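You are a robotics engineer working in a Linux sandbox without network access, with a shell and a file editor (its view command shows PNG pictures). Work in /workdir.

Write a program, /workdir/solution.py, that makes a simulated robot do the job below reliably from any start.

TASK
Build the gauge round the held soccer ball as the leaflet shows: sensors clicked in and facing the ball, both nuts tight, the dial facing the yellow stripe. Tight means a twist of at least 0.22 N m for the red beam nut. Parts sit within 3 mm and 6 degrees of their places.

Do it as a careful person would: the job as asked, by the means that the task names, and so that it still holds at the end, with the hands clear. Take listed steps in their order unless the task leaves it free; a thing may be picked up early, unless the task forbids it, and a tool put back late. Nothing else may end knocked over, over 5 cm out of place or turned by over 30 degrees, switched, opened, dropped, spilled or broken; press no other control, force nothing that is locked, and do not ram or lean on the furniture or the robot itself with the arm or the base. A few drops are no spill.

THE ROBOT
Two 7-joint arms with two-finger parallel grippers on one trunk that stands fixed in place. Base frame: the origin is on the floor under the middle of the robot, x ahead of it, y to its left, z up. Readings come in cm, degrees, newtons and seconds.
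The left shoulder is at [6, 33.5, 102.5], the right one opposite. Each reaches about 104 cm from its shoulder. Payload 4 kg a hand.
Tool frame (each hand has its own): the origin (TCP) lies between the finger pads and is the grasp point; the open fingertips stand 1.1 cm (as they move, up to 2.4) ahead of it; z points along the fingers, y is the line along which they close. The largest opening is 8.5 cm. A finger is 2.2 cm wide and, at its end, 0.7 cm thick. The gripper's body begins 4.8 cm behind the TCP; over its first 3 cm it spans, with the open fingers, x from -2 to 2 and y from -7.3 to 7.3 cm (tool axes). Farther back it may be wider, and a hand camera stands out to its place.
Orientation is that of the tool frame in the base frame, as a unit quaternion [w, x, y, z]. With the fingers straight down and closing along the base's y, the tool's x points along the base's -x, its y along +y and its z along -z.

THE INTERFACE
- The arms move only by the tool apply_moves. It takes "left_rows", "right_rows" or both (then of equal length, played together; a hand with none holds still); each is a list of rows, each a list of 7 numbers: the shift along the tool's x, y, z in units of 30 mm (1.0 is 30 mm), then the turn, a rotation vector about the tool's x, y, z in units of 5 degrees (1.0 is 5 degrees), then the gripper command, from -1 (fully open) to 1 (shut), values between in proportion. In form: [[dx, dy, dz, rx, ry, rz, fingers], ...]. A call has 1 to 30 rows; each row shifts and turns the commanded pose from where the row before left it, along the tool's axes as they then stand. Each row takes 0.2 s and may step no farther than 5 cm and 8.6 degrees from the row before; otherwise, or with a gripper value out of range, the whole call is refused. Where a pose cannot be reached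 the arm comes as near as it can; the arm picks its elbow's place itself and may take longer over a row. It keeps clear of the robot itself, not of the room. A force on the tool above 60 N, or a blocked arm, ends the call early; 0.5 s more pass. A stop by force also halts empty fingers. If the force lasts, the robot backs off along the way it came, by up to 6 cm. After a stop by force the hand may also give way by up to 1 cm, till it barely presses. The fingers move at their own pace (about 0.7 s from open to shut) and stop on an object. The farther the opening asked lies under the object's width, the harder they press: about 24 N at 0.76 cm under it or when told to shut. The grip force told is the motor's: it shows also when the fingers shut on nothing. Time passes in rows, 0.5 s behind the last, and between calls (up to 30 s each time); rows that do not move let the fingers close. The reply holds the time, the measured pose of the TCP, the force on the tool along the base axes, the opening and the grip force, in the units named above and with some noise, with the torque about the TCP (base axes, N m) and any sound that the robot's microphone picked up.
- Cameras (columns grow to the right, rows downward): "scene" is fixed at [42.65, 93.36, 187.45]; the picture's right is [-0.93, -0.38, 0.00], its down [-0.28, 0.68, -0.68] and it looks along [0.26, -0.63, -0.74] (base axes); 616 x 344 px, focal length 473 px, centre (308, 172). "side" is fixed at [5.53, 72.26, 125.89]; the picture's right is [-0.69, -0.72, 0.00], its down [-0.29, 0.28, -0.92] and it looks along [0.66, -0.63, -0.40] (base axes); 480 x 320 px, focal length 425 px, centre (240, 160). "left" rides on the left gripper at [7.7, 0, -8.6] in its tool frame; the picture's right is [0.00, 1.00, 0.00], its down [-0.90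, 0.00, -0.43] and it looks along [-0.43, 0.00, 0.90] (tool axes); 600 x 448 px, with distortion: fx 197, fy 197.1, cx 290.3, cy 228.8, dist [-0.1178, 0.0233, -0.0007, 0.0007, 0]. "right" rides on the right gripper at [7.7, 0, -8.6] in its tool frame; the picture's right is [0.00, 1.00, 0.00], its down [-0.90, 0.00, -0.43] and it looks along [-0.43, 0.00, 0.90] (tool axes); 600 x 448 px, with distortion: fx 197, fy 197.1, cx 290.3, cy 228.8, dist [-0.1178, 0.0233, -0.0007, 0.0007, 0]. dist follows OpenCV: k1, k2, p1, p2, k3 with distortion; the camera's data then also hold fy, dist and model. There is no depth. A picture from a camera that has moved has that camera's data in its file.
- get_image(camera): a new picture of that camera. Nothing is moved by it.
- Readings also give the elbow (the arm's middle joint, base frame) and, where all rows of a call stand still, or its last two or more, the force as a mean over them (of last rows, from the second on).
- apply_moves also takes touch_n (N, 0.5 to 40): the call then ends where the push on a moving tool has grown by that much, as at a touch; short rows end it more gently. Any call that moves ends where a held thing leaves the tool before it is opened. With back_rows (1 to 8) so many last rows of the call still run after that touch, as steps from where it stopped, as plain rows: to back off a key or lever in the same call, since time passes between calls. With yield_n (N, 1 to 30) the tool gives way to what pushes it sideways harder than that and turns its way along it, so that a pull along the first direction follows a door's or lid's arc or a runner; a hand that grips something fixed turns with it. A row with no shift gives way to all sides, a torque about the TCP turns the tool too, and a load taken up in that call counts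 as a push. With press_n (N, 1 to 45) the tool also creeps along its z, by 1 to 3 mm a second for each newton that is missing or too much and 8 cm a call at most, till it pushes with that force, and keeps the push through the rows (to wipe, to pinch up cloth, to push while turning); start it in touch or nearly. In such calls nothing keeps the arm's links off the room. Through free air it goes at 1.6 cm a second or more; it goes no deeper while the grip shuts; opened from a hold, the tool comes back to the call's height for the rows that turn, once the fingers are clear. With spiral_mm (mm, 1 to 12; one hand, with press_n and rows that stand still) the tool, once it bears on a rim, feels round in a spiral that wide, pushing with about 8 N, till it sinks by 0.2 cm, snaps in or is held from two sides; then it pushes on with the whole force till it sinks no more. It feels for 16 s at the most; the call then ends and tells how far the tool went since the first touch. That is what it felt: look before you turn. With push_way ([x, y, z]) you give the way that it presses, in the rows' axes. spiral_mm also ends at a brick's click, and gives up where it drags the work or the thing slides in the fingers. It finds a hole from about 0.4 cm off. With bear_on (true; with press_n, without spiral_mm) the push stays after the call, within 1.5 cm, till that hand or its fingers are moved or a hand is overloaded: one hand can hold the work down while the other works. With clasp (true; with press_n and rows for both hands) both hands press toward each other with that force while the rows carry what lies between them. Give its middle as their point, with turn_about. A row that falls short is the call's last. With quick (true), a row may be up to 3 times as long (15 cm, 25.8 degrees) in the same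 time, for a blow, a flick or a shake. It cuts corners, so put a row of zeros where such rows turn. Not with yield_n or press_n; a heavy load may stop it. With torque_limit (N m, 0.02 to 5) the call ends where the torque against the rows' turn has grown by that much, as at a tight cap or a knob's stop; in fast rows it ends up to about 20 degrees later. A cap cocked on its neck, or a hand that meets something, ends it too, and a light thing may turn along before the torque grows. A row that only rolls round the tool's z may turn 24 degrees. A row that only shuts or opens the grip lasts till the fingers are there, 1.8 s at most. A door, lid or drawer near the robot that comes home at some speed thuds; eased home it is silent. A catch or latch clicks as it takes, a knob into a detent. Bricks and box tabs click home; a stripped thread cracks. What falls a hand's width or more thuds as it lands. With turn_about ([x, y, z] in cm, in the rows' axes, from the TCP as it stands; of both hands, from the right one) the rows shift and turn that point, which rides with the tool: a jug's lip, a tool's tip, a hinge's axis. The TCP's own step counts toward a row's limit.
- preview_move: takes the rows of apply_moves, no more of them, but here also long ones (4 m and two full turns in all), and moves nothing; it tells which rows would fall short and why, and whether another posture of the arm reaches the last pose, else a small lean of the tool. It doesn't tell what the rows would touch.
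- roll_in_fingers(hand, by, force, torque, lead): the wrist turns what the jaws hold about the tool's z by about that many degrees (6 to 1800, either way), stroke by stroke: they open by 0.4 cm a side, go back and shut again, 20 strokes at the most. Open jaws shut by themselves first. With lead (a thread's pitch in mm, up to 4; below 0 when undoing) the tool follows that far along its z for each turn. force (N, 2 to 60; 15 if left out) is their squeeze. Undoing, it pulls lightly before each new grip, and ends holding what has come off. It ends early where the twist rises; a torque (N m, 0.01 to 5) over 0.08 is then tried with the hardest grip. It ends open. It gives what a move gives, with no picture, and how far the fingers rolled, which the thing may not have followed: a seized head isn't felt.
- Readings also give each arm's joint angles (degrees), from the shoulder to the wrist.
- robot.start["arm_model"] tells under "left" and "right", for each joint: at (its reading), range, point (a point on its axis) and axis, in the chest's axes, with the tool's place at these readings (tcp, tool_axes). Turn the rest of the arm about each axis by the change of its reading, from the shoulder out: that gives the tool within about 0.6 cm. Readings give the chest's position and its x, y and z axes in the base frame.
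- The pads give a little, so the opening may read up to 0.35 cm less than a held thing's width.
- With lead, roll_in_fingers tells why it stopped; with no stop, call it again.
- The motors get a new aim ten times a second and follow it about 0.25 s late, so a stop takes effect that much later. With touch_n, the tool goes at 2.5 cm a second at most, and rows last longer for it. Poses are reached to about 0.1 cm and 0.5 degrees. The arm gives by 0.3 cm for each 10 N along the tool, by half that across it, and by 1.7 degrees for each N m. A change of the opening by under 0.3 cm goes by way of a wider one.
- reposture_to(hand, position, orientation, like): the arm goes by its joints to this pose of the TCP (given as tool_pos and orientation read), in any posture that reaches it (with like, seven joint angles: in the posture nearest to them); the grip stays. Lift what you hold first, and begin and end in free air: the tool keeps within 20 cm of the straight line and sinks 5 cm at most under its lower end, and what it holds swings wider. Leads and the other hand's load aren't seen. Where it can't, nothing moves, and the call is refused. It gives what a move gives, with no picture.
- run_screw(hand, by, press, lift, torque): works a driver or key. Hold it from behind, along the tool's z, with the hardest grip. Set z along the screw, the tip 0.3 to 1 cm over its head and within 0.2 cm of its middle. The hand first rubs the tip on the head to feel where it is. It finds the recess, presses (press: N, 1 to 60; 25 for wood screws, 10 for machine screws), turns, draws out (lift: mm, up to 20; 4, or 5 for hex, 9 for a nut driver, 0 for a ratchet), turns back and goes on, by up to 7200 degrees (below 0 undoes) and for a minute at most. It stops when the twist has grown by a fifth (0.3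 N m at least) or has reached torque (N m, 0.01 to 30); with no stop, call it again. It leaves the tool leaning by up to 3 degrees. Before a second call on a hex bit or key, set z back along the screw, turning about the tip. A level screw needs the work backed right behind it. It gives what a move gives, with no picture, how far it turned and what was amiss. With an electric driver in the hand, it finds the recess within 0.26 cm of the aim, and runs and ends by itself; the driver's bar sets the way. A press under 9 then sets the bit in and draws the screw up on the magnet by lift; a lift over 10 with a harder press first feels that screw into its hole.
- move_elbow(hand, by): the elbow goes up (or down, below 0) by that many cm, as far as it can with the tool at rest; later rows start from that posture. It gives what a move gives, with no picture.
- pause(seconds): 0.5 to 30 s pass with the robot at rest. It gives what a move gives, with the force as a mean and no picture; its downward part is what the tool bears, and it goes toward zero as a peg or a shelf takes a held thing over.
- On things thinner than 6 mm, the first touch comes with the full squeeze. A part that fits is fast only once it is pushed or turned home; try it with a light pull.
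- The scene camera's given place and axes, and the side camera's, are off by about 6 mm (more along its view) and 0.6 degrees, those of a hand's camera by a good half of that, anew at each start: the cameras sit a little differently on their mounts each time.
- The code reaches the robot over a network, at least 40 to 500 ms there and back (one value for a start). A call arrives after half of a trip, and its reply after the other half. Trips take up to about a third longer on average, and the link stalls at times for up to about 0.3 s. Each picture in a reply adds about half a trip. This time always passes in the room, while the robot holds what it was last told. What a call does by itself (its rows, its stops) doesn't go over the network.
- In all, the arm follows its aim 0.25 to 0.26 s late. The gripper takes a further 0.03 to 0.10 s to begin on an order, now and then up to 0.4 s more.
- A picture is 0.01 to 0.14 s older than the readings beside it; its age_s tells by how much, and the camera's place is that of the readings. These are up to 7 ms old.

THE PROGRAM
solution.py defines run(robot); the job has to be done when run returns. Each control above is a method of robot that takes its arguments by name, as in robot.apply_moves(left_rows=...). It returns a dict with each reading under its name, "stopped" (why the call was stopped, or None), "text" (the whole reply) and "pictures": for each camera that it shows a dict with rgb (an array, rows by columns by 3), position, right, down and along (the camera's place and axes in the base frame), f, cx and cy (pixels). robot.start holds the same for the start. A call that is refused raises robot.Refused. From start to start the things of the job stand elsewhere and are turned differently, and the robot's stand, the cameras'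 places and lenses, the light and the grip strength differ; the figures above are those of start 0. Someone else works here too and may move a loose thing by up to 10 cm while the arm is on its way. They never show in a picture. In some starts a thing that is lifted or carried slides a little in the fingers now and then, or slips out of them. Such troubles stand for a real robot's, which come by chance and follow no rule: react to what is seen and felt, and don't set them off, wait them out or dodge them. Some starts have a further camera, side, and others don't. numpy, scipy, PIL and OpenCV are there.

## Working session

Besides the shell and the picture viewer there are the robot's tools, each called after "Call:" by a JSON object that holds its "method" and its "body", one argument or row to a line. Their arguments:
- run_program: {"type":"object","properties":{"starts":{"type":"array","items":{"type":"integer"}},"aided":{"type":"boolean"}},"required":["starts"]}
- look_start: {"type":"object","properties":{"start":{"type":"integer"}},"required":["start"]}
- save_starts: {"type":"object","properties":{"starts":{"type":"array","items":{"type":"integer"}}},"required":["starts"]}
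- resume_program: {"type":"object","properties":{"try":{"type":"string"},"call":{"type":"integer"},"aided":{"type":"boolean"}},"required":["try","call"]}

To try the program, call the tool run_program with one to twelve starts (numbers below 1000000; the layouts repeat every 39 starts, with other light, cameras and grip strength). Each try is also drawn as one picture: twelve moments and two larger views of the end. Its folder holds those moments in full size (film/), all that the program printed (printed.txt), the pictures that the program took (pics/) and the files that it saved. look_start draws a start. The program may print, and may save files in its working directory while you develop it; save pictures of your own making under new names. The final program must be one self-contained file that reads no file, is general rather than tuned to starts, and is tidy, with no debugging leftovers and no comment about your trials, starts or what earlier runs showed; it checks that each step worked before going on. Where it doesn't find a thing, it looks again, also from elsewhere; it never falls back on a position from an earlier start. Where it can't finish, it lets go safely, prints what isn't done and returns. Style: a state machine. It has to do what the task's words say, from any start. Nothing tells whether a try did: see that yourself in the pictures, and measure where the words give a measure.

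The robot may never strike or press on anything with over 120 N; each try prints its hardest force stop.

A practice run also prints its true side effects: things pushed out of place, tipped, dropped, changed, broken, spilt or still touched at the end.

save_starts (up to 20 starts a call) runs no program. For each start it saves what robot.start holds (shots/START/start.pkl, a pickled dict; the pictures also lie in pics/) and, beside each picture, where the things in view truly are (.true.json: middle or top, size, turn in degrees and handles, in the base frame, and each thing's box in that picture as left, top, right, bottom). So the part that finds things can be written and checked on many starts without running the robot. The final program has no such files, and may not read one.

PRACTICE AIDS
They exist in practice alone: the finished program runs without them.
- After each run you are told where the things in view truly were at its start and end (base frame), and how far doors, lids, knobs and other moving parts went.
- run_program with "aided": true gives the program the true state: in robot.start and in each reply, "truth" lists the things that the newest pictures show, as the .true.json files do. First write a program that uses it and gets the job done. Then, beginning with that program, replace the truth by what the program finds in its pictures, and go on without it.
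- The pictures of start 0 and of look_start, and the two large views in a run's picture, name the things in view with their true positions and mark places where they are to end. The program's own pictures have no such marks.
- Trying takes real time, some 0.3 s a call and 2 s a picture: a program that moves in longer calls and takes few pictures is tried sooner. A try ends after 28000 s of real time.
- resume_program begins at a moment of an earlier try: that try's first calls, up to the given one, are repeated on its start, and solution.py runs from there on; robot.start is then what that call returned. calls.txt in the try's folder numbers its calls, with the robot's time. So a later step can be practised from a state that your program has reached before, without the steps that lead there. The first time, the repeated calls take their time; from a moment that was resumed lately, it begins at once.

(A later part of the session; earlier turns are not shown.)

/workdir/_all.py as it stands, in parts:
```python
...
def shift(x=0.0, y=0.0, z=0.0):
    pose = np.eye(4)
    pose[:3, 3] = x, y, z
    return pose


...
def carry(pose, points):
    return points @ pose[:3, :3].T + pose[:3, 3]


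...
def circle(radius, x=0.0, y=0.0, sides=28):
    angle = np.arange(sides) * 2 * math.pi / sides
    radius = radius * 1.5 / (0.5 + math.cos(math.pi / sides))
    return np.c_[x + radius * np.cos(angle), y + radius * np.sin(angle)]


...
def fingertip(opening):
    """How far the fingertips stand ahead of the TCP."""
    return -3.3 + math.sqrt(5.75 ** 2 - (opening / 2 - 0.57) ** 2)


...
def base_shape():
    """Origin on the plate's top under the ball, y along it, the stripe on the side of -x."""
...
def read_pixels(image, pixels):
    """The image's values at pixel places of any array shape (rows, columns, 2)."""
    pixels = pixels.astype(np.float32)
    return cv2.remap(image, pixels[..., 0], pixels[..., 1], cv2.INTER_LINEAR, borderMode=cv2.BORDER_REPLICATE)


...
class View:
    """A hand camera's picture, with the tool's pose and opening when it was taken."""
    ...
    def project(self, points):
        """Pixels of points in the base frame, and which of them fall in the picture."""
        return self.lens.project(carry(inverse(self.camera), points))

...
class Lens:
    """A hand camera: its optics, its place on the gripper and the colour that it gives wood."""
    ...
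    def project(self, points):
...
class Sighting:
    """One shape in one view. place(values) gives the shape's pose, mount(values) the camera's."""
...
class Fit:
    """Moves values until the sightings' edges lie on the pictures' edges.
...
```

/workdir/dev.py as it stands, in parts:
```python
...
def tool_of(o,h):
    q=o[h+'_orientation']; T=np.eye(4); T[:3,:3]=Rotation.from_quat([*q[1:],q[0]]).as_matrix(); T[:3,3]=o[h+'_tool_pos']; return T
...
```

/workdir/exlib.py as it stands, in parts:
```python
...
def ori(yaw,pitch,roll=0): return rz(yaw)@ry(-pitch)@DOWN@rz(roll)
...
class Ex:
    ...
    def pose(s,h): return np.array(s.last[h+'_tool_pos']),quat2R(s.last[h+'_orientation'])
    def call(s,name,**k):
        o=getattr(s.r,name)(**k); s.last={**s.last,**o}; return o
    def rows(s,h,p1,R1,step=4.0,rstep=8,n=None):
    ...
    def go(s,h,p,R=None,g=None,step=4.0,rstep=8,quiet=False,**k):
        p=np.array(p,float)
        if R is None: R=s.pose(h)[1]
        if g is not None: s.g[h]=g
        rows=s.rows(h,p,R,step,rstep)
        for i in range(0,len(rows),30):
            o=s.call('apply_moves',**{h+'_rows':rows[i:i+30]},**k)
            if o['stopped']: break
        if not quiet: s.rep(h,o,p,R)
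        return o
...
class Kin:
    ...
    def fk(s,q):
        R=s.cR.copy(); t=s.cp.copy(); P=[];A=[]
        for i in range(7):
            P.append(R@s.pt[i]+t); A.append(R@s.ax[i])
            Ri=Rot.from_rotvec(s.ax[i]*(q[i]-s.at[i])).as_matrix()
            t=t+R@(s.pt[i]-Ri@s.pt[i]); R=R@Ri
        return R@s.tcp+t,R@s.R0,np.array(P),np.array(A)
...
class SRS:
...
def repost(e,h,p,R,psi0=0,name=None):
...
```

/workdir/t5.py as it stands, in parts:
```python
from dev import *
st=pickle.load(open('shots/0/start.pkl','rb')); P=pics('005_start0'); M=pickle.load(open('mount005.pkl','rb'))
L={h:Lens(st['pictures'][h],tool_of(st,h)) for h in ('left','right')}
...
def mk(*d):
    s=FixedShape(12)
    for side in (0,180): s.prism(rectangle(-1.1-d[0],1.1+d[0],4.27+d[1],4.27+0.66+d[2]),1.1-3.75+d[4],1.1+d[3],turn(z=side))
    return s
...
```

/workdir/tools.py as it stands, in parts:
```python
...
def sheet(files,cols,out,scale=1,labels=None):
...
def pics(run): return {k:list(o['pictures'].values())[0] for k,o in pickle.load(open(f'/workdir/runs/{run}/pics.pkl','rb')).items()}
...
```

View /workdir/v/a.png

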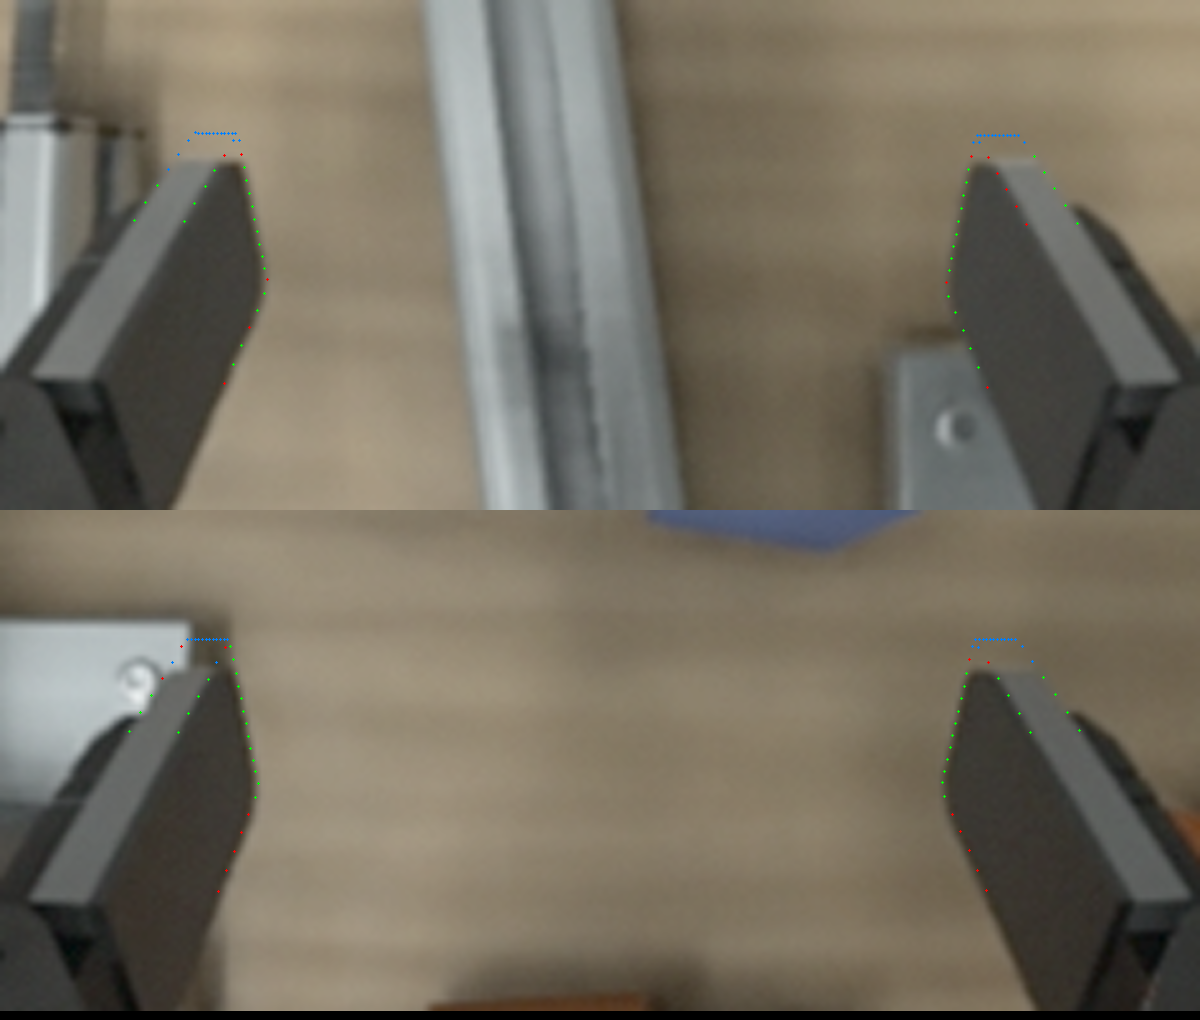

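View /workdir/v/b.png

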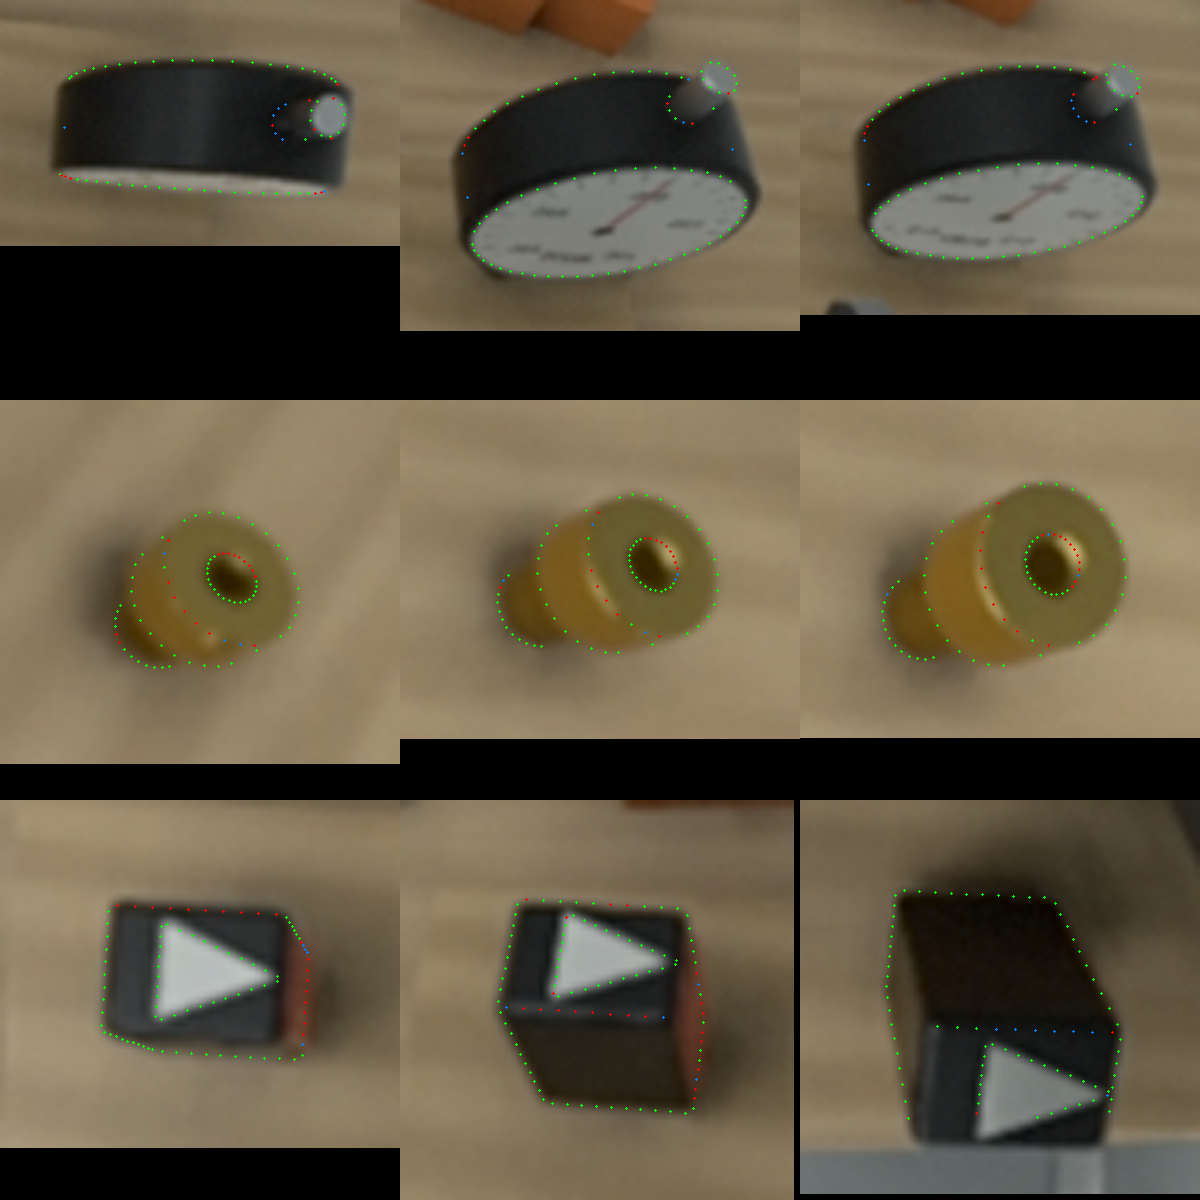

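```bash
cd /workdir && cat > t6.py <<'E'
from dev import *
import sys
G=float(sys.argv[1])
_i=View.__init__
def init(s,*a):
    _i(s,*a); s.smooth=cv2.GaussianBlur((s.rgb/128)**G*128/G,(0,0),0.6).astype(np.float32)
View.__init__=init
src=open('t4.py').read().replace('from dev import *','').replace("'mount005.pkl'","'mount005b.pkl'"); exec(src[:src.index('sheet(')])
src=open('t5.py').read().replace('from dev import *','').replace("'mount005.pkl'","'mount005b.pkl'").replace('1.1+d[3]','0.6+d[3]'); exec(src)
E
for g in 1 2.2; do echo G $g; python3 t6.py $g | grep -v '^ \['; done
```

```text
G 1
[ 0.034 -0.013  0.025 -0.026] [ 0.111  0.285 -0.061  0.202 -0.147 -0.127] [-0.204  0.008  0.245 -0.176  0.13  -0.043] 
[-0.001 -0.175 -0.028  0.044  0.    -0.032  0.056] 0.6428571428571429
[-0.001 -0.164 -0.015  0.021  0.    -0.034  0.098] 0.6488095238095238
dial [-0.272  0.028 -0.016 -0.087  0.111  0.048 -0.084 -0.094 -0.13   0.739  0.229] 0.9019607843137255
bush [-0.035 -0.193 -0.066 -0.033  0.058  0.04 ] 0.8309278350515464
sens [-0.1   -0.053 -0.101 -0.161  0.068  0.086 -0.071  0.082  0.027 -0.053  0.039 -0.028 -0.007] 0.8801611278952669
G 2.2
[ 0.042 -0.025  0.024 -0.089] [ 0.11   0.258 -0.05   0.236 -0.157 -0.131] [-0.197 -0.007  0.239 -0.197  0.133 -0.023] 
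[-0.    -0.187 -0.037  0.09  -0.    -0.007  0.053] 0.5714285714285714
[-0.001 -0.169 -0.028  0.047  0.    -0.023  0.104] 0.5535714285714286
dial [-0.295  0.06   0.021 -0.096  0.095  0.072 -0.084 -0.059  0.047  0.597 -0.249] 0.8491484184914841
bush [-0.031 -0.201  0.006  0.016  0.098  0.025] 0.7775510204081633
sens [-0.085 -0.024 -0.071 -0.171  0.082  0.13  -0.119  0.002  0.032 -0.053  0.038 -0.028  0.014] 0.7737373737373737
```

```bash
cd /workdir && cat runs/006_start0/solution.py && cat > t7.py <<'E'
from dev import *
st=pickle.load(open('shots/0/start.pkl','rb')); P=pics('006_start0'); M=pickle.load(open('mount005.pkl','rb'))
print(list(P))
L={h:Lens(st['pictures'][h],tool_of(st,h)) for h in ('left','right')}
for h in L: L[h].mount=M[h]
sheet([P[k]['rgb'] for k in P],5,'v/a.png',.6,list(P))
E
python3 t7.py; grep -c . runs/006_start0/printed.txt
```

```text
import sys,os,time
sys.path.insert(0,'/workdir')
from exlib import *
def run(robot):
    e=Ex(robot); t0=time.time(); print('wall',t0)
    o=repost(e,'left',[55,25,105],ori(0,20)); print(o['text']); repost(e,'right',[55,-45,105],ori(0,20))
    print('wall',time.time()-t0)
    e.snap('left','ovl'); e.snap('right','ovr')
    print('wall',time.time()-t0)
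    # right gripper shown to the left camera
    Rl=ori(-90,115.5)
    repost(e,'left',[44,8,108],ori(-90,90),30)
    e.go('left',[44,4,112],Rl)
    k=0
    for yaw in (0,90):
        repost(e,'right',[44,-8,110],ori(yaw,0))
        for g in (-1,0.44):
            e.grip('right',g); e.go('right',[44,-8,110],ori(yaw,0)); e.snap('left',f'g{yaw}_{g}'); e.pics[f'g{yaw}_{g}']['state']=dict(e.last); e.snap('right',f'own{yaw}_{g}')
    e.go('right',[44,-12,100],ori(0,0)); e.snap('left','far0'); e.pics['far0']['state']=dict(e.last)
    e.go('right',[44,-12,100],ori(90,0)); e.snap('left','far90'); e.pics['far90']['state']=dict(e.last)
    e.snap('scene','scene')
    print('wall',time.time()-t0)
['ovl', 'ovr', 'g0_-1', 'own0_-1', 'g0_0.44', 'own0_0.44', 'g90_-1', 'own90_-1', 'g90_0.44', 'own90_0.44', 'far0', 'far90', 'scene']
44
```

View /workdir/v/a.png

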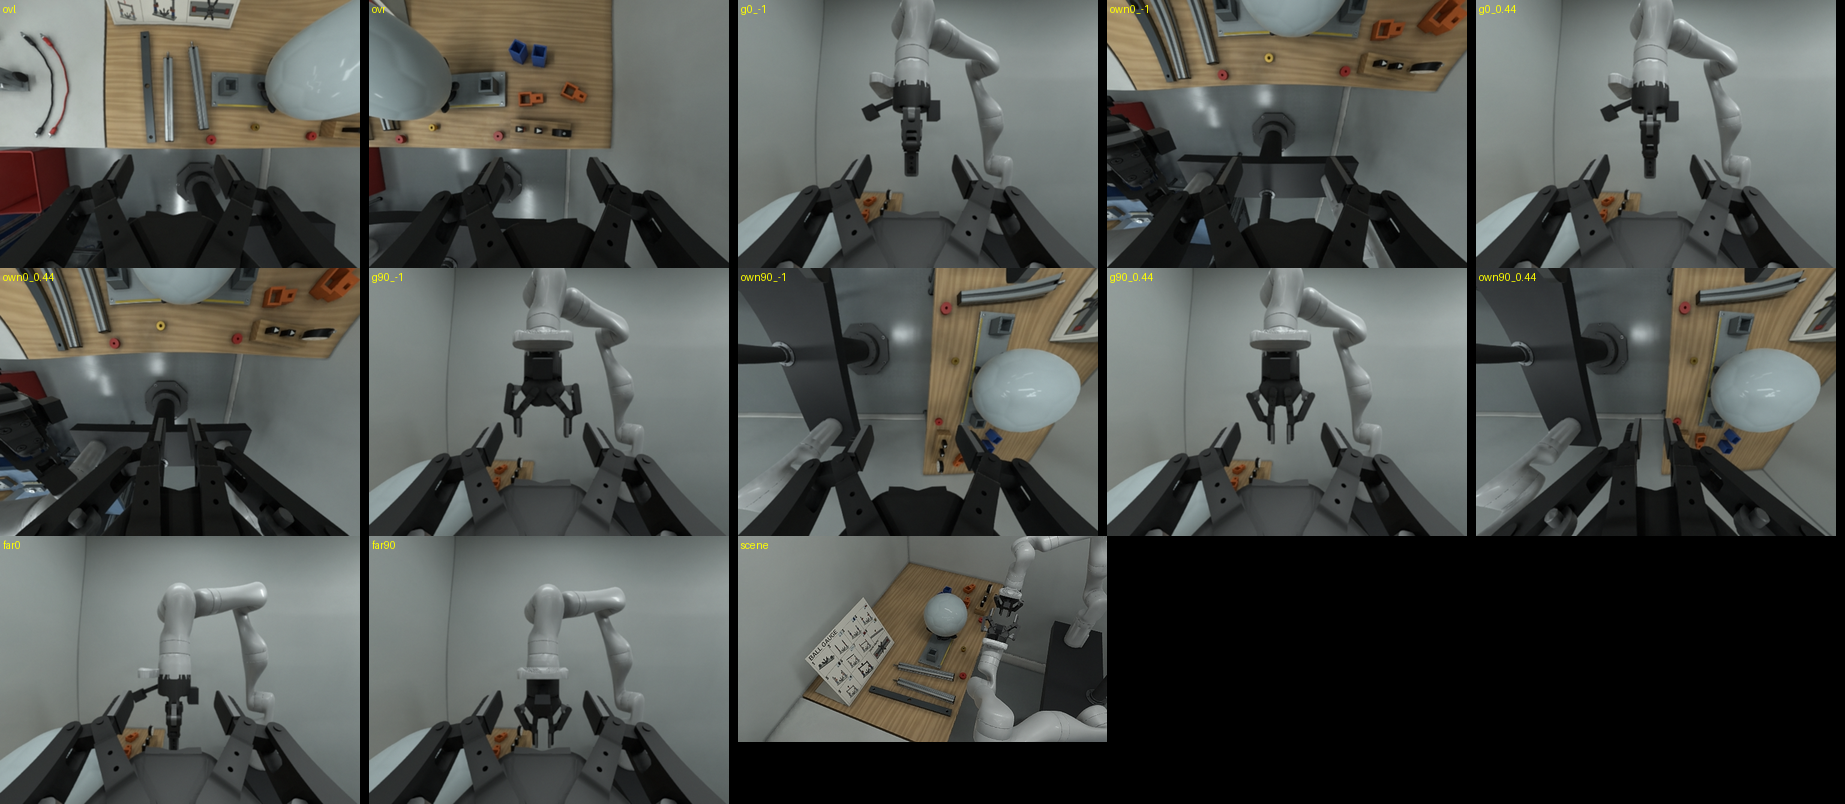

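```bash
cd /workdir && cat > t7.py <<'E'
from dev import *
st=pickle.load(open('shots/0/start.pkl','rb')); P=pics('006_start0'); M=pickle.load(open('mount005.pkl','rb'))
O=pickle.load(open('runs/006_start0/pics.pkl','rb'))
L={h:Lens(st['pictures'][h],tool_of(st,h)) for h in ('left','right')}
for h in L: L[h].mount=M[h]
S=[Sighting(View(P[k],L[h],8.54),base_shape(),lambda x:shift(71.83+x[0],-9.81+x[1],75.2+x[2]),ball=np.array([71.8,-9.8,90.1])) for k,h in (('ovl','left'),)]
print(Fit(S,[.3,.3,.01]).values)
ims=[]
for k in ['g0_-1','g90_-1','g0_0.44','g90_0.44']:
    v=View(P[k],L['left'],8.54); s=O[k]['state']; T=tool_of(s,'right'); w=s['right_gripper_width']; print(w,fingertip(w))
    a,b=np.meshgrid(np.arange(-7,7,.02),np.arange(-8,4,.02))
    X=np.stack([a,a*0+(w/2+.5)*(1 if T[1,1]>0 else -1),b],-1) if k[1]=='0' else np.stack([a*0+(1.1 if T[1,0]>0 else -1.1),a,b],-1)
    im=read_pixels(v.rgb,v.project(carry(T,X.reshape(-1,3)))[0].reshape(a.shape+(2,))); im=(255*(im/255)**.6).astype(np.uint8)
    for u in range(-6,7):
        for z in range(-7,4): cv2.circle(im,(int((u+7)*50),int((z+8)*50)),2,(255,0,0) if u and z else (0,255,0),-1)
    ims.append(im)
sheet(ims,2,'v/a.png')
E
python3 t7.py
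```

```text
[0.025 0.089 0.   ]
8.52 1.1098072520236073
8.47 1.1306066176089251
2.43 2.413709390579819
2.4 2.4153827518373605
```

View /workdir/v/a.png

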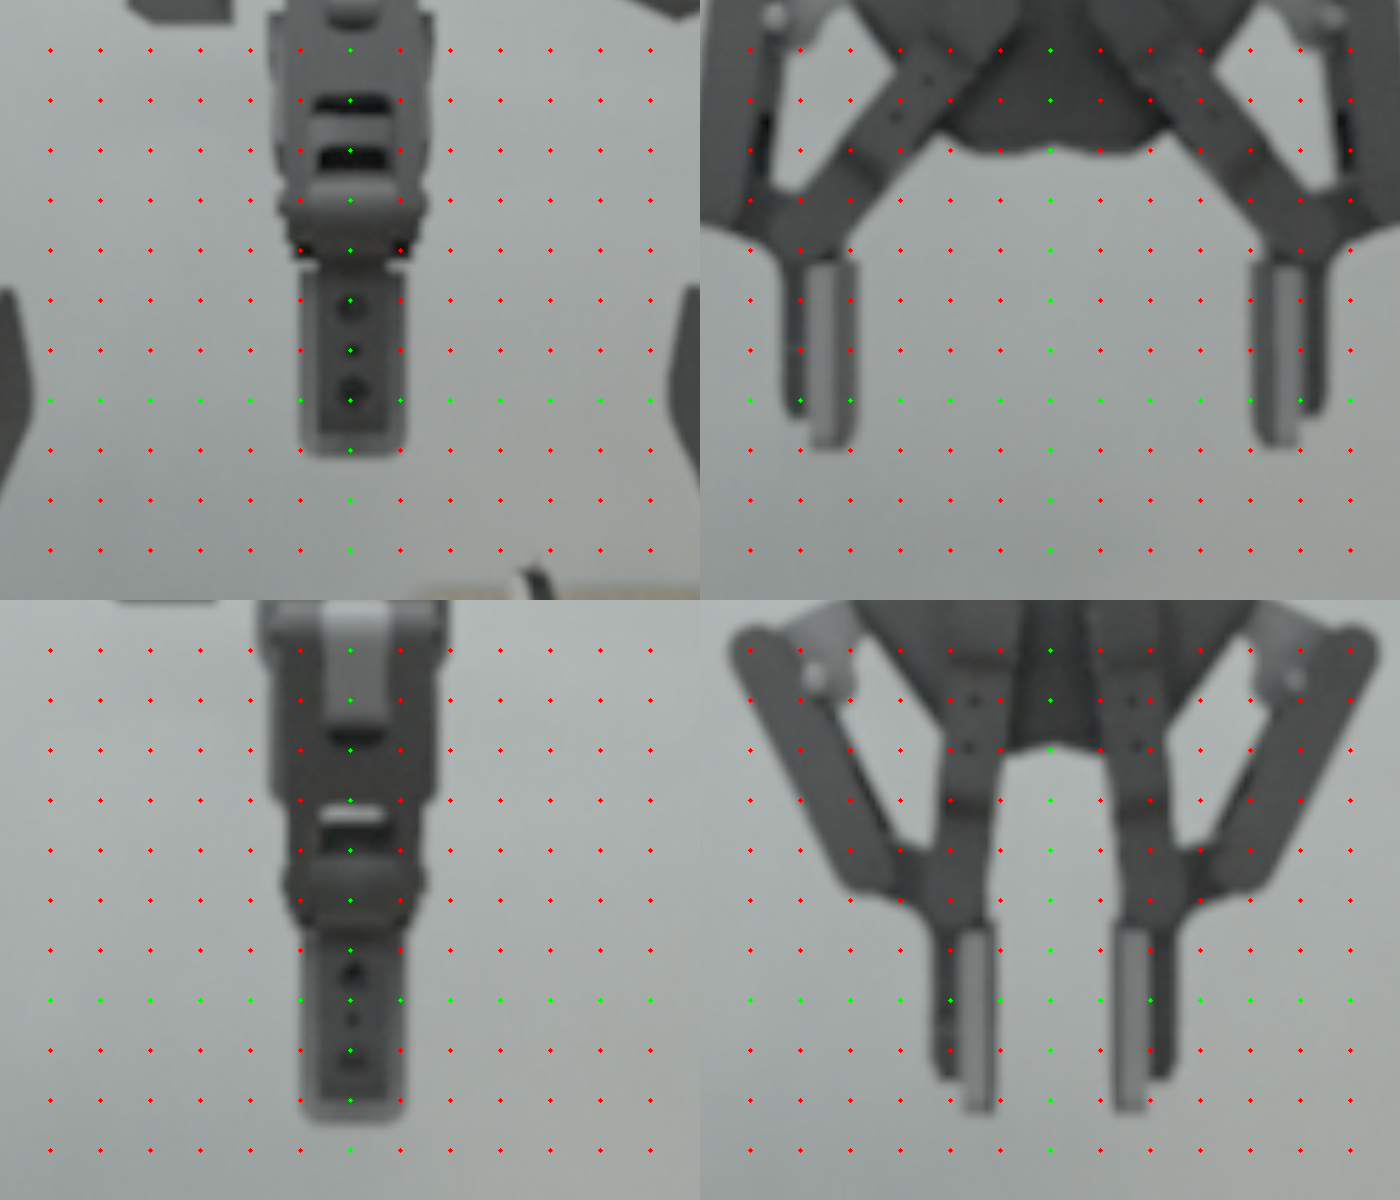

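```bash
cd /workdir && python3 - <<'E'
from exlib import *
import re,glob
np.set_printoptions(precision=1,suppress=True,linewidth=200)
st=pickle.load(open('shots/0/start.pkl','rb'))
for l in open('runs/005_start0/printed.txt'):
    m=re.match(r't([\d.]+) (\w+) .* J(\[.*?\])',l)
    if not m: continue
    q=np.array(eval(m[3])); A=SRS(st,m[2]); p,R,P,_=A.K.fk(np.radians(q))
    W=p-A.L3*R[:,2]; u=W-A.S; D=np.linalg.norm(u); u/=D; up=np.array([0,0,1.])-u[2]*u; up/=np.linalg.norm(up); e=P[3]-A.S
    print(m[1],m[2][0],p,q,'D%.0f psi %.0f'%(D,np.degrees(np.arctan2(e@np.cross(up,u),e@up))))
C=[pickle.load(open(f,'rb')) for f in glob.glob('shots/*/start.pkl')]
np.set_printoptions(precision=3)
for k in ['chest position','left_tool_pos','right_tool_pos']:
    a=np.array([c[k] for c in C]); print(k,a.min(0),a.max(0))
a=np.array([c['chest axes'][0] for c in C]); print(a.min(0),a.max(0))
print(st['arm_model']['left'])
E
```

```text
3.1 l [ 49.9  24.9 112.1] [ -1.5  19.3 -17.7  70.3   5.5  91.1  74.9] D60 psi 9
6.4 r [ 48.  -30.1 112.2] [ -6.5  15.4 -14.6  75.1   4.   89.9  82.1] D58 psi -7
9.6 l [ 55.   25.1 104.9] [  9.6  12.9  -2.4  94.7   6.   53.1 -14.9] D50 psi 2
12.9 r [ 55.1 -45.  104.8] [-15.1  14.2   3.5  93.2  -9.3  54.   22.6] D51 psi -0
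15.1 l [65.   7.9 85.6] [ 31.7  42.    5.3  87.9  17.   29.  -42.2] D53 psi -2
16.9 l [64.9  7.8 85.5] [ 31.7  42.    5.2  88.1  17.   28.8 -42.2] D53 psi -2
18.0 l [64.8  7.6 85.6] [ 31.8  41.8   5.1  88.2  17.1  28.8 -41.9] D53 psi -2
21.5 l [66.2 13.9 85.7] [-27.2  54.9 -50.2 101.7  45.1   6.4  10.2] D47 psi 40
23.4 l [66.3 13.9 85.8] [-27.2  54.8 -50.2 101.7  45.1   6.4  10.2] D47 psi 40
24.6 l [66.3 14.1 85.8] [-28.4  55.8 -51.6 101.4  45.2   7.1  10.9] D47 psi 42
27.4 l [79.4 16.8 81. ] [ 19.8  54.4   7.4  76.8  13.3  15.7 -29.1] D58 psi -4
29.2 l [79.5 17.  81. ] [ 19.7  54.4   7.4  76.8  13.4  15.7 -29. ] D58 psi -4
31.1 l [79.5 17.2 81. ] [ 19.5  54.4   7.3  76.6  13.4  16.  -28.8] D58 psi -4
34.1 l [51.  16.9 81.8] [ 56.   37.3  34.9 131.6   8.2 -14.2 -41.2] D32 psi -19
35.9 l [51.  16.9 81.8] [ 56.2  37.4  35.  131.4   8.1 -13.9 -41.2] D32 psi -20
37.0 l [50.9 17.  81.8] [ 55.8  37.3  34.8 132.    8.2 -14.9 -41.2] D32 psi -19
39.6 l [66.8 34.1 80. ] [-11.3  45.8 -16.   93.7  27.5  23.6 -21.4] D51 psi 13
41.4 l [66.8 34.  79.9] [-11.   45.7 -15.7  94.   27.6  23.2 -21.6] D51 psi 13
42.5 l [67.  34.2 79.9] [-11.7  46.2 -16.4  93.   27.2  24.3 -20.8] D51 psi 13
45.0 l [48.1 32.9 80. ] [  0.3  30.4   0.8 130.8  28.7  -1.6 -28.4] D32 psi 1
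46.8 l [48.1 32.9 80. ] [  0.2  30.4   0.7 130.7  28.7  -1.4 -28.4] D32 psi 1
47.9 l [48.2 32.9 79.9] [  0.2  30.6   0.7 130.6  28.7  -1.5 -28.4] D32 psi 1
51.2 l [49.7 12.3 78.9] [ 50.3  38.2  22.8 121.8   7.3   1.4 -41.8] D37 psi -13
53.0 l [49.7 12.3 78.9] [ 50.3  38.2  22.8 121.8   7.3   1.4 -41.8] D37 psi -13
54.8 l [49.3 12.1 79. ] [ 51.2  38.1  23.2 122.2   7.1   1.2 -42.1] D37 psi -13
57.1 l [51.4 -1.8 79.2] [ 62.2  44.4  25.1 115.3   8.7  -8.6 -37.4] D41 psi -16
58.9 l [51.4 -1.8 79.2] [ 62.   44.3  24.9 115.4   8.7  -8.7 -37.4] D41 psi -16
60.0 l [51.4 -1.9 79.2] [ 62.1  44.4  24.9 115.2   8.7  -8.5 -37.5] D41 psi -16
62.8 l [45.1 15.1 99.8] [ 51.4   7.8  22.6 111.9   9.3  43.  -35.3] D42 psi -3
65.4 r [ 75.6 -40.1  83.9] [ -9.2  46.2  -2.4  89.1 -14.3  10.5  21.6] D53 psi -3
67.2 r [ 75.6 -40.1  83.9] [ -9.2  46.2  -2.4  89.1 -14.3  10.5  21.6] D53 psi -3
68.3 r [ 75.4 -40.   84. ] [ -9.6  45.9  -3.   89.8 -14.7   9.9  21.4] D53 psi -4
70.6 r [ 61.6 -40.7  82.2] [ -8.6  37.9   1.5 103.  -11.7  19.7  20.1] D47 psi -0
72.4 r [ 61.7 -40.8  82.3] [ -8.6  37.9   1.6 102.8 -11.7  19.8  20.1] D47 psi -0
73.4 r [ 61.8 -40.7  82.3] [ -9.1  38.1   1.1 102.3 -11.9  20.5  20.3] D47 psi -1
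75.6 r [ 64.4 -54.9  81.2] [-28.   45.7  -5.1  88.1 -10.6  28.6  33.7] D53 psi -5
77.5 r [ 64.4 -55.   81.3] [-27.9  45.6  -5.   88.3 -10.6  28.3  33.6] D53 psi -5
78.5 r [ 64.1 -55.1  81.2] [-28.3  45.4  -5.2  88.8 -10.6  28.1  33.9] D53 psi -5
81.2 r [ 54.7 -45.2  99.8] [-19.3  16.4  -2.1 100.1  -7.2  44.5  21.8] D48 psi -2
82.9 r [ 51.6 -40.9  87.4] [-15.5  23.2  -3.6 118.8  -8.1  18.6  19.8] D38 psi -3
84.7 r [ 51.5 -41.   87.3] [-15.7  23.2  -3.7 118.9  -8.2  18.6  19.9] D38 psi -3
85.8 r [ 51.5 -41.   87.2] [-16.7  23.6  -4.5 118.6  -8.7  18.8  20.6] D39 psi -3
88.9 r [ 51.5 -41.   84.5] [-53.6  48.9 -48.4 144.9 -14.5 -50.2  46. ] D24 psi -36
90.7 r [ 51.5 -41.   84.5] [-53.6  49.  -48.4 144.9 -14.4 -50.2  46. ] D24 psi -36
92.1 r [ 51.6 -41.   84.4] [-59.1  56.5 -59.1 144.8 -23.3 -54.9  59.2] D24 psi -47
94.6 r [ 51.9 -40.6  85.2] [-58.1  55.  -59.4 144.9 -23.8 -55.1  59.6] D24 psi -46
96.4 r [ 51.9 -40.6  85.2] [-58.1  55.  -59.4 144.9 -23.8 -55.1  59.6] D24 psi -46
98.4 r [ 52.1 -40.4  85.4] [-58.   55.1 -59.8 144.8 -23.9 -55.3  60.4] D24 psi -47
101.2 r [ 44.8 -55.1  98.3] [-111.6   34.1  -78.3  131.   -18.1    3.    65.4] D31 psi -39
103.0 r [ 46.7 -55.   94.6] [-106.5   50.9  -73.3  126.7   -7.3    5.8   75.8] D34 psi -51
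104.8 r [ 46.7 -55.1  94.6] [-106.5   50.8  -73.3  126.7   -7.3    5.7   75.8] D34 psi -51
106.2 r [ 46.7 -55.6  94.5] [-106.6   51.   -73.   125.7   -5.9    6.9   76.8] D34 psi -51
108.3 r [ 45.  -45.2  98.1] [-105.8   27.3  -87.6  142.5  -24.2  -11.6   56. ] D25 psi -35
109.7 r [ 45.6 -44.3  97.2] [-96.7  24.  -81.2 145.  -17.5 -18.9  42.9] D24 psi -30
111.5 r [ 45.7 -44.3  97.2] [-96.7  24.  -81.3 145.  -17.5 -18.9  43. ] D24 psi -30
112.6 r [ 45.9 -44.2  97.1] [-94.7  22.7 -80.1 144.8 -18.9 -19.2  42.3] D24 psi -28
114.3 r [ 44.8 -45.1 100. ] [-114.1   23.7  -93.8  140.3  -14.2   -4.8   44.4] D26 psi -31
chest position [ -0.03  -0.02 102.45] [  0.02   0.02 102.5 ]
left_tool_pos [ 41.31  13.35 101.48] [ 51.67  25.08 111.67]
right_tool_pos [ 40.33 -27.35 101.63] [ 51.47 -14.99 112.28]
[ 1. -0.  0.] [1. 0. 0.]
{'at': [-5.27, 15.58, -37.15, 88.0, 9.49, 79.61, 147.43], 'range': [[-175.0, 175.0], [-126.0, 126.0], [-175.0, 175.0], [2.0, 145.0], [-175.0, 175.0], [-117.0, 117.0], [-175.0, 175.0]], 'point': [[6.0, 33.0, -12.84], [5.95, 33.54, 0.0], [11.52, 34.69, 20.26], [16.83, 34.67, 40.63], [33.78, 23.09, 36.98], [42.55, 17.46, 35.07], [42.54, 17.44, 18.32]], 'axis': [[0.0, 0.0, -1.0], [-0.0918, 0.9958, 0.0], [0.2675, 0.0247, 0.9632], [0.5061, 0.8471, -0.1623], [0.8288, -0.5297, -0.1804], [0.5386, 0.8426, 0.0], [0.0, 0.0, -1.0]], 'slides': [False, False, False, False, False, False, False], 'tcp': [42.54, 17.44, 4.12], 'tool_axes': [[-1.0, 0.0003, 0.0], [0.0003, 1.0, 0.0], [0.0, 0.0, -1.0]]}
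```

```bash
cd /workdir && cat > solution.py <<'E'
import sys,os,time
sys.path.insert(0,'/workdir')
from exlib import *
np.set_printoptions(precision=2,suppress=True,linewidth=200)
def run(robot):
    e=Ex(robot); h='right'; L=open('log.txt','w')
    p=np.array([56.,-20,84]); R=ori(0,10)
    repost(e,h,p,R)
    def mv(d,n=1,still=0,rot=(0,0,0),name='apply_moves',**k):
        nonlocal p,R
        d=np.array(d,float); rows=[]
        rv=R.T@np.array(rot,float)
        for i in range(n):
            rows.append([*map(float,R.T@d/n/3),*map(float,rv/n/5),e.g[h]]); R=R@Rot.from_rotvec(rv/n,degrees=True).as_matrix()
        rows+=[[0,0,0,0,0,0,e.g[h]]]*still
        o=e.call('apply_moves',right_rows=rows,**k); p=p+d; q,Q=e.pose(h)
        print(o['time'],d,n,still,k or '','err',q-p,np.degrees(Rot.from_matrix(Q@R.T).as_rotvec()),o['right_wrist_force'],o['right_gripper_width'],o['stopped'] or '',file=L,flush=True)
        if o['stopped'] or 'press_n' in k: print(o['text'],q,file=L); p,R=q,Q
        return o
    mv([0,0,0]); mv([0,0,0],still=3)
    for ax in np.eye(3):
        for s in (1,1,-1,-1,-.1,-.1,.05,.05,.05,.05): mv(ax*s)
    mv([0,0,6],2); mv([0,0,0]); mv([0,0,-6],2,3); mv([0,0,0],2,rot=(0,0,10)); mv([0,0,0],2,rot=(0,0,-10))
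    e.g[h]=1; mv([0,0,0]); mv([0,0,-6],2)
    mv([0,0,-3],3,touch_n=3); mv([0,0,0],still=2); mv([0,0,1]); mv([0,0,-2],10,touch_n=3); mv([0,0,0],still=2); mv([0,0,1]); mv([0,0,-2],20,touch_n=6); mv([0,0,0],still=2); mv([0,0,-.2],still=2); mv([0,0,-.2],still=2)
    mv([0,0,.6]); mv([0,0,0],still=10,press_n=10); mv([0,0,0],still=2); mv([0,0,0],still=2); mv([0,0,2])
    o=mv([0,0,0],still=2); print(o['text'],list(o),file=L)
E
```

```text
(no output)
```

Call:
{"method": "run_program", "body": {
  "starts": [0]
}}

```text
start 0: the program ran to its end; ended at 80 s after 56 calls; force stops 0; side effects: none; picture: runs/007_start0/film.png
truly, at the start (base frame, cm): profile post middle [73.0, 17.1, 75.5], turned -82.0 degrees; square spacer middle [83.0, -36.9, 77.0], turned -119.0 degrees; sensor carrier middle [68.0, -40.7, 75.3], turned -87.0 degrees; profile post middle [69.0, 26.9, 75.5], turned -89.0 degrees; square spacer middle [81.5, -43.5, 77.0], turned -100.0 degrees; sensor carrier middle [70.0, -55.1, 75.3], turned -115.0 degrees; gauge beam middle [72.7, 34.2, 74.8], turned 4.0 degrees; gauge bush middle [58.8, -3.8, 75.2], turned -112.0 degrees; dial gauge middle [57.2, -49.9, 80.4], turned -94.0 degrees; distance sensor middle [58.1, -37.8, 79.3], turned -94.0 degrees; red beam nut middle [54.3, 12.2, 74.9], turned -88.0 degrees; distance sensor middle [57.7, -43.3, 79.3], turned -94.0 degrees; red beam nut middle [55.6, -29.2, 74.9], turned -75.0 degrees; soccer ball middle [71.8, -9.8, 90.1], turned 150.0 degrees
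truly, at the end (base frame, cm): profile post middle [73.0, 17.1, 75.5], turned -82.0 degrees; square spacer middle [83.0, -36.9, 77.0], turned -119.0 degrees; sensor carrier middle [68.0, -40.7, 75.3], turned -87.0 degrees; profile post middle [69.0, 26.9, 75.5], turned -89.0 degrees; square spacer middle [81.5, -43.5, 77.0], turned -100.0 degrees; sensor carrier middle [70.0, -55.1, 75.3], turned -115.0 degrees; gauge beam middle [72.7, 34.2, 74.8], turned 4.0 degrees; gauge bush middle [58.8, -3.8, 75.2], turned -112.0 degrees; dial gauge middle [57.2, -49.9, 80.4], turned -94.0 degrees; distance sensor middle [58.1, -37.8, 79.3], turned -94.0 degrees; red beam nut middle [54.3, 12.2, 74.9], turned -88.0 degrees; distance sensor middle [57.7, -43.3, 79.3], turned -94.0 degrees; red beam nut middle [55.6, -29.2, 74.9], turned -75.0 degrees; soccer ball middle [71.8, -9.8, 90.1], turned 150.0 degrees; gauge block middle [57.7, -43.8, 76.1], turned -94.0 degrees
t8.9 right [ 56.02 -19.96  83.99] err [ 0.02  0.04 -0.01] [-0.25  0.24  0.21] F[-0.4, 0.1, 0.5] T[0.02, -0.03, 0.02] w8.52 gf0.1 J[21.8, 35.4, 8.5, 99.8, -3.9, 35.6, -12.1]  
   like [ 21.7  35.6   8.3  99.8  -3.8  35.2 -12.4] from [  0.4  16.6 -34.9  75.8   9.4  90.4 145.8]
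```

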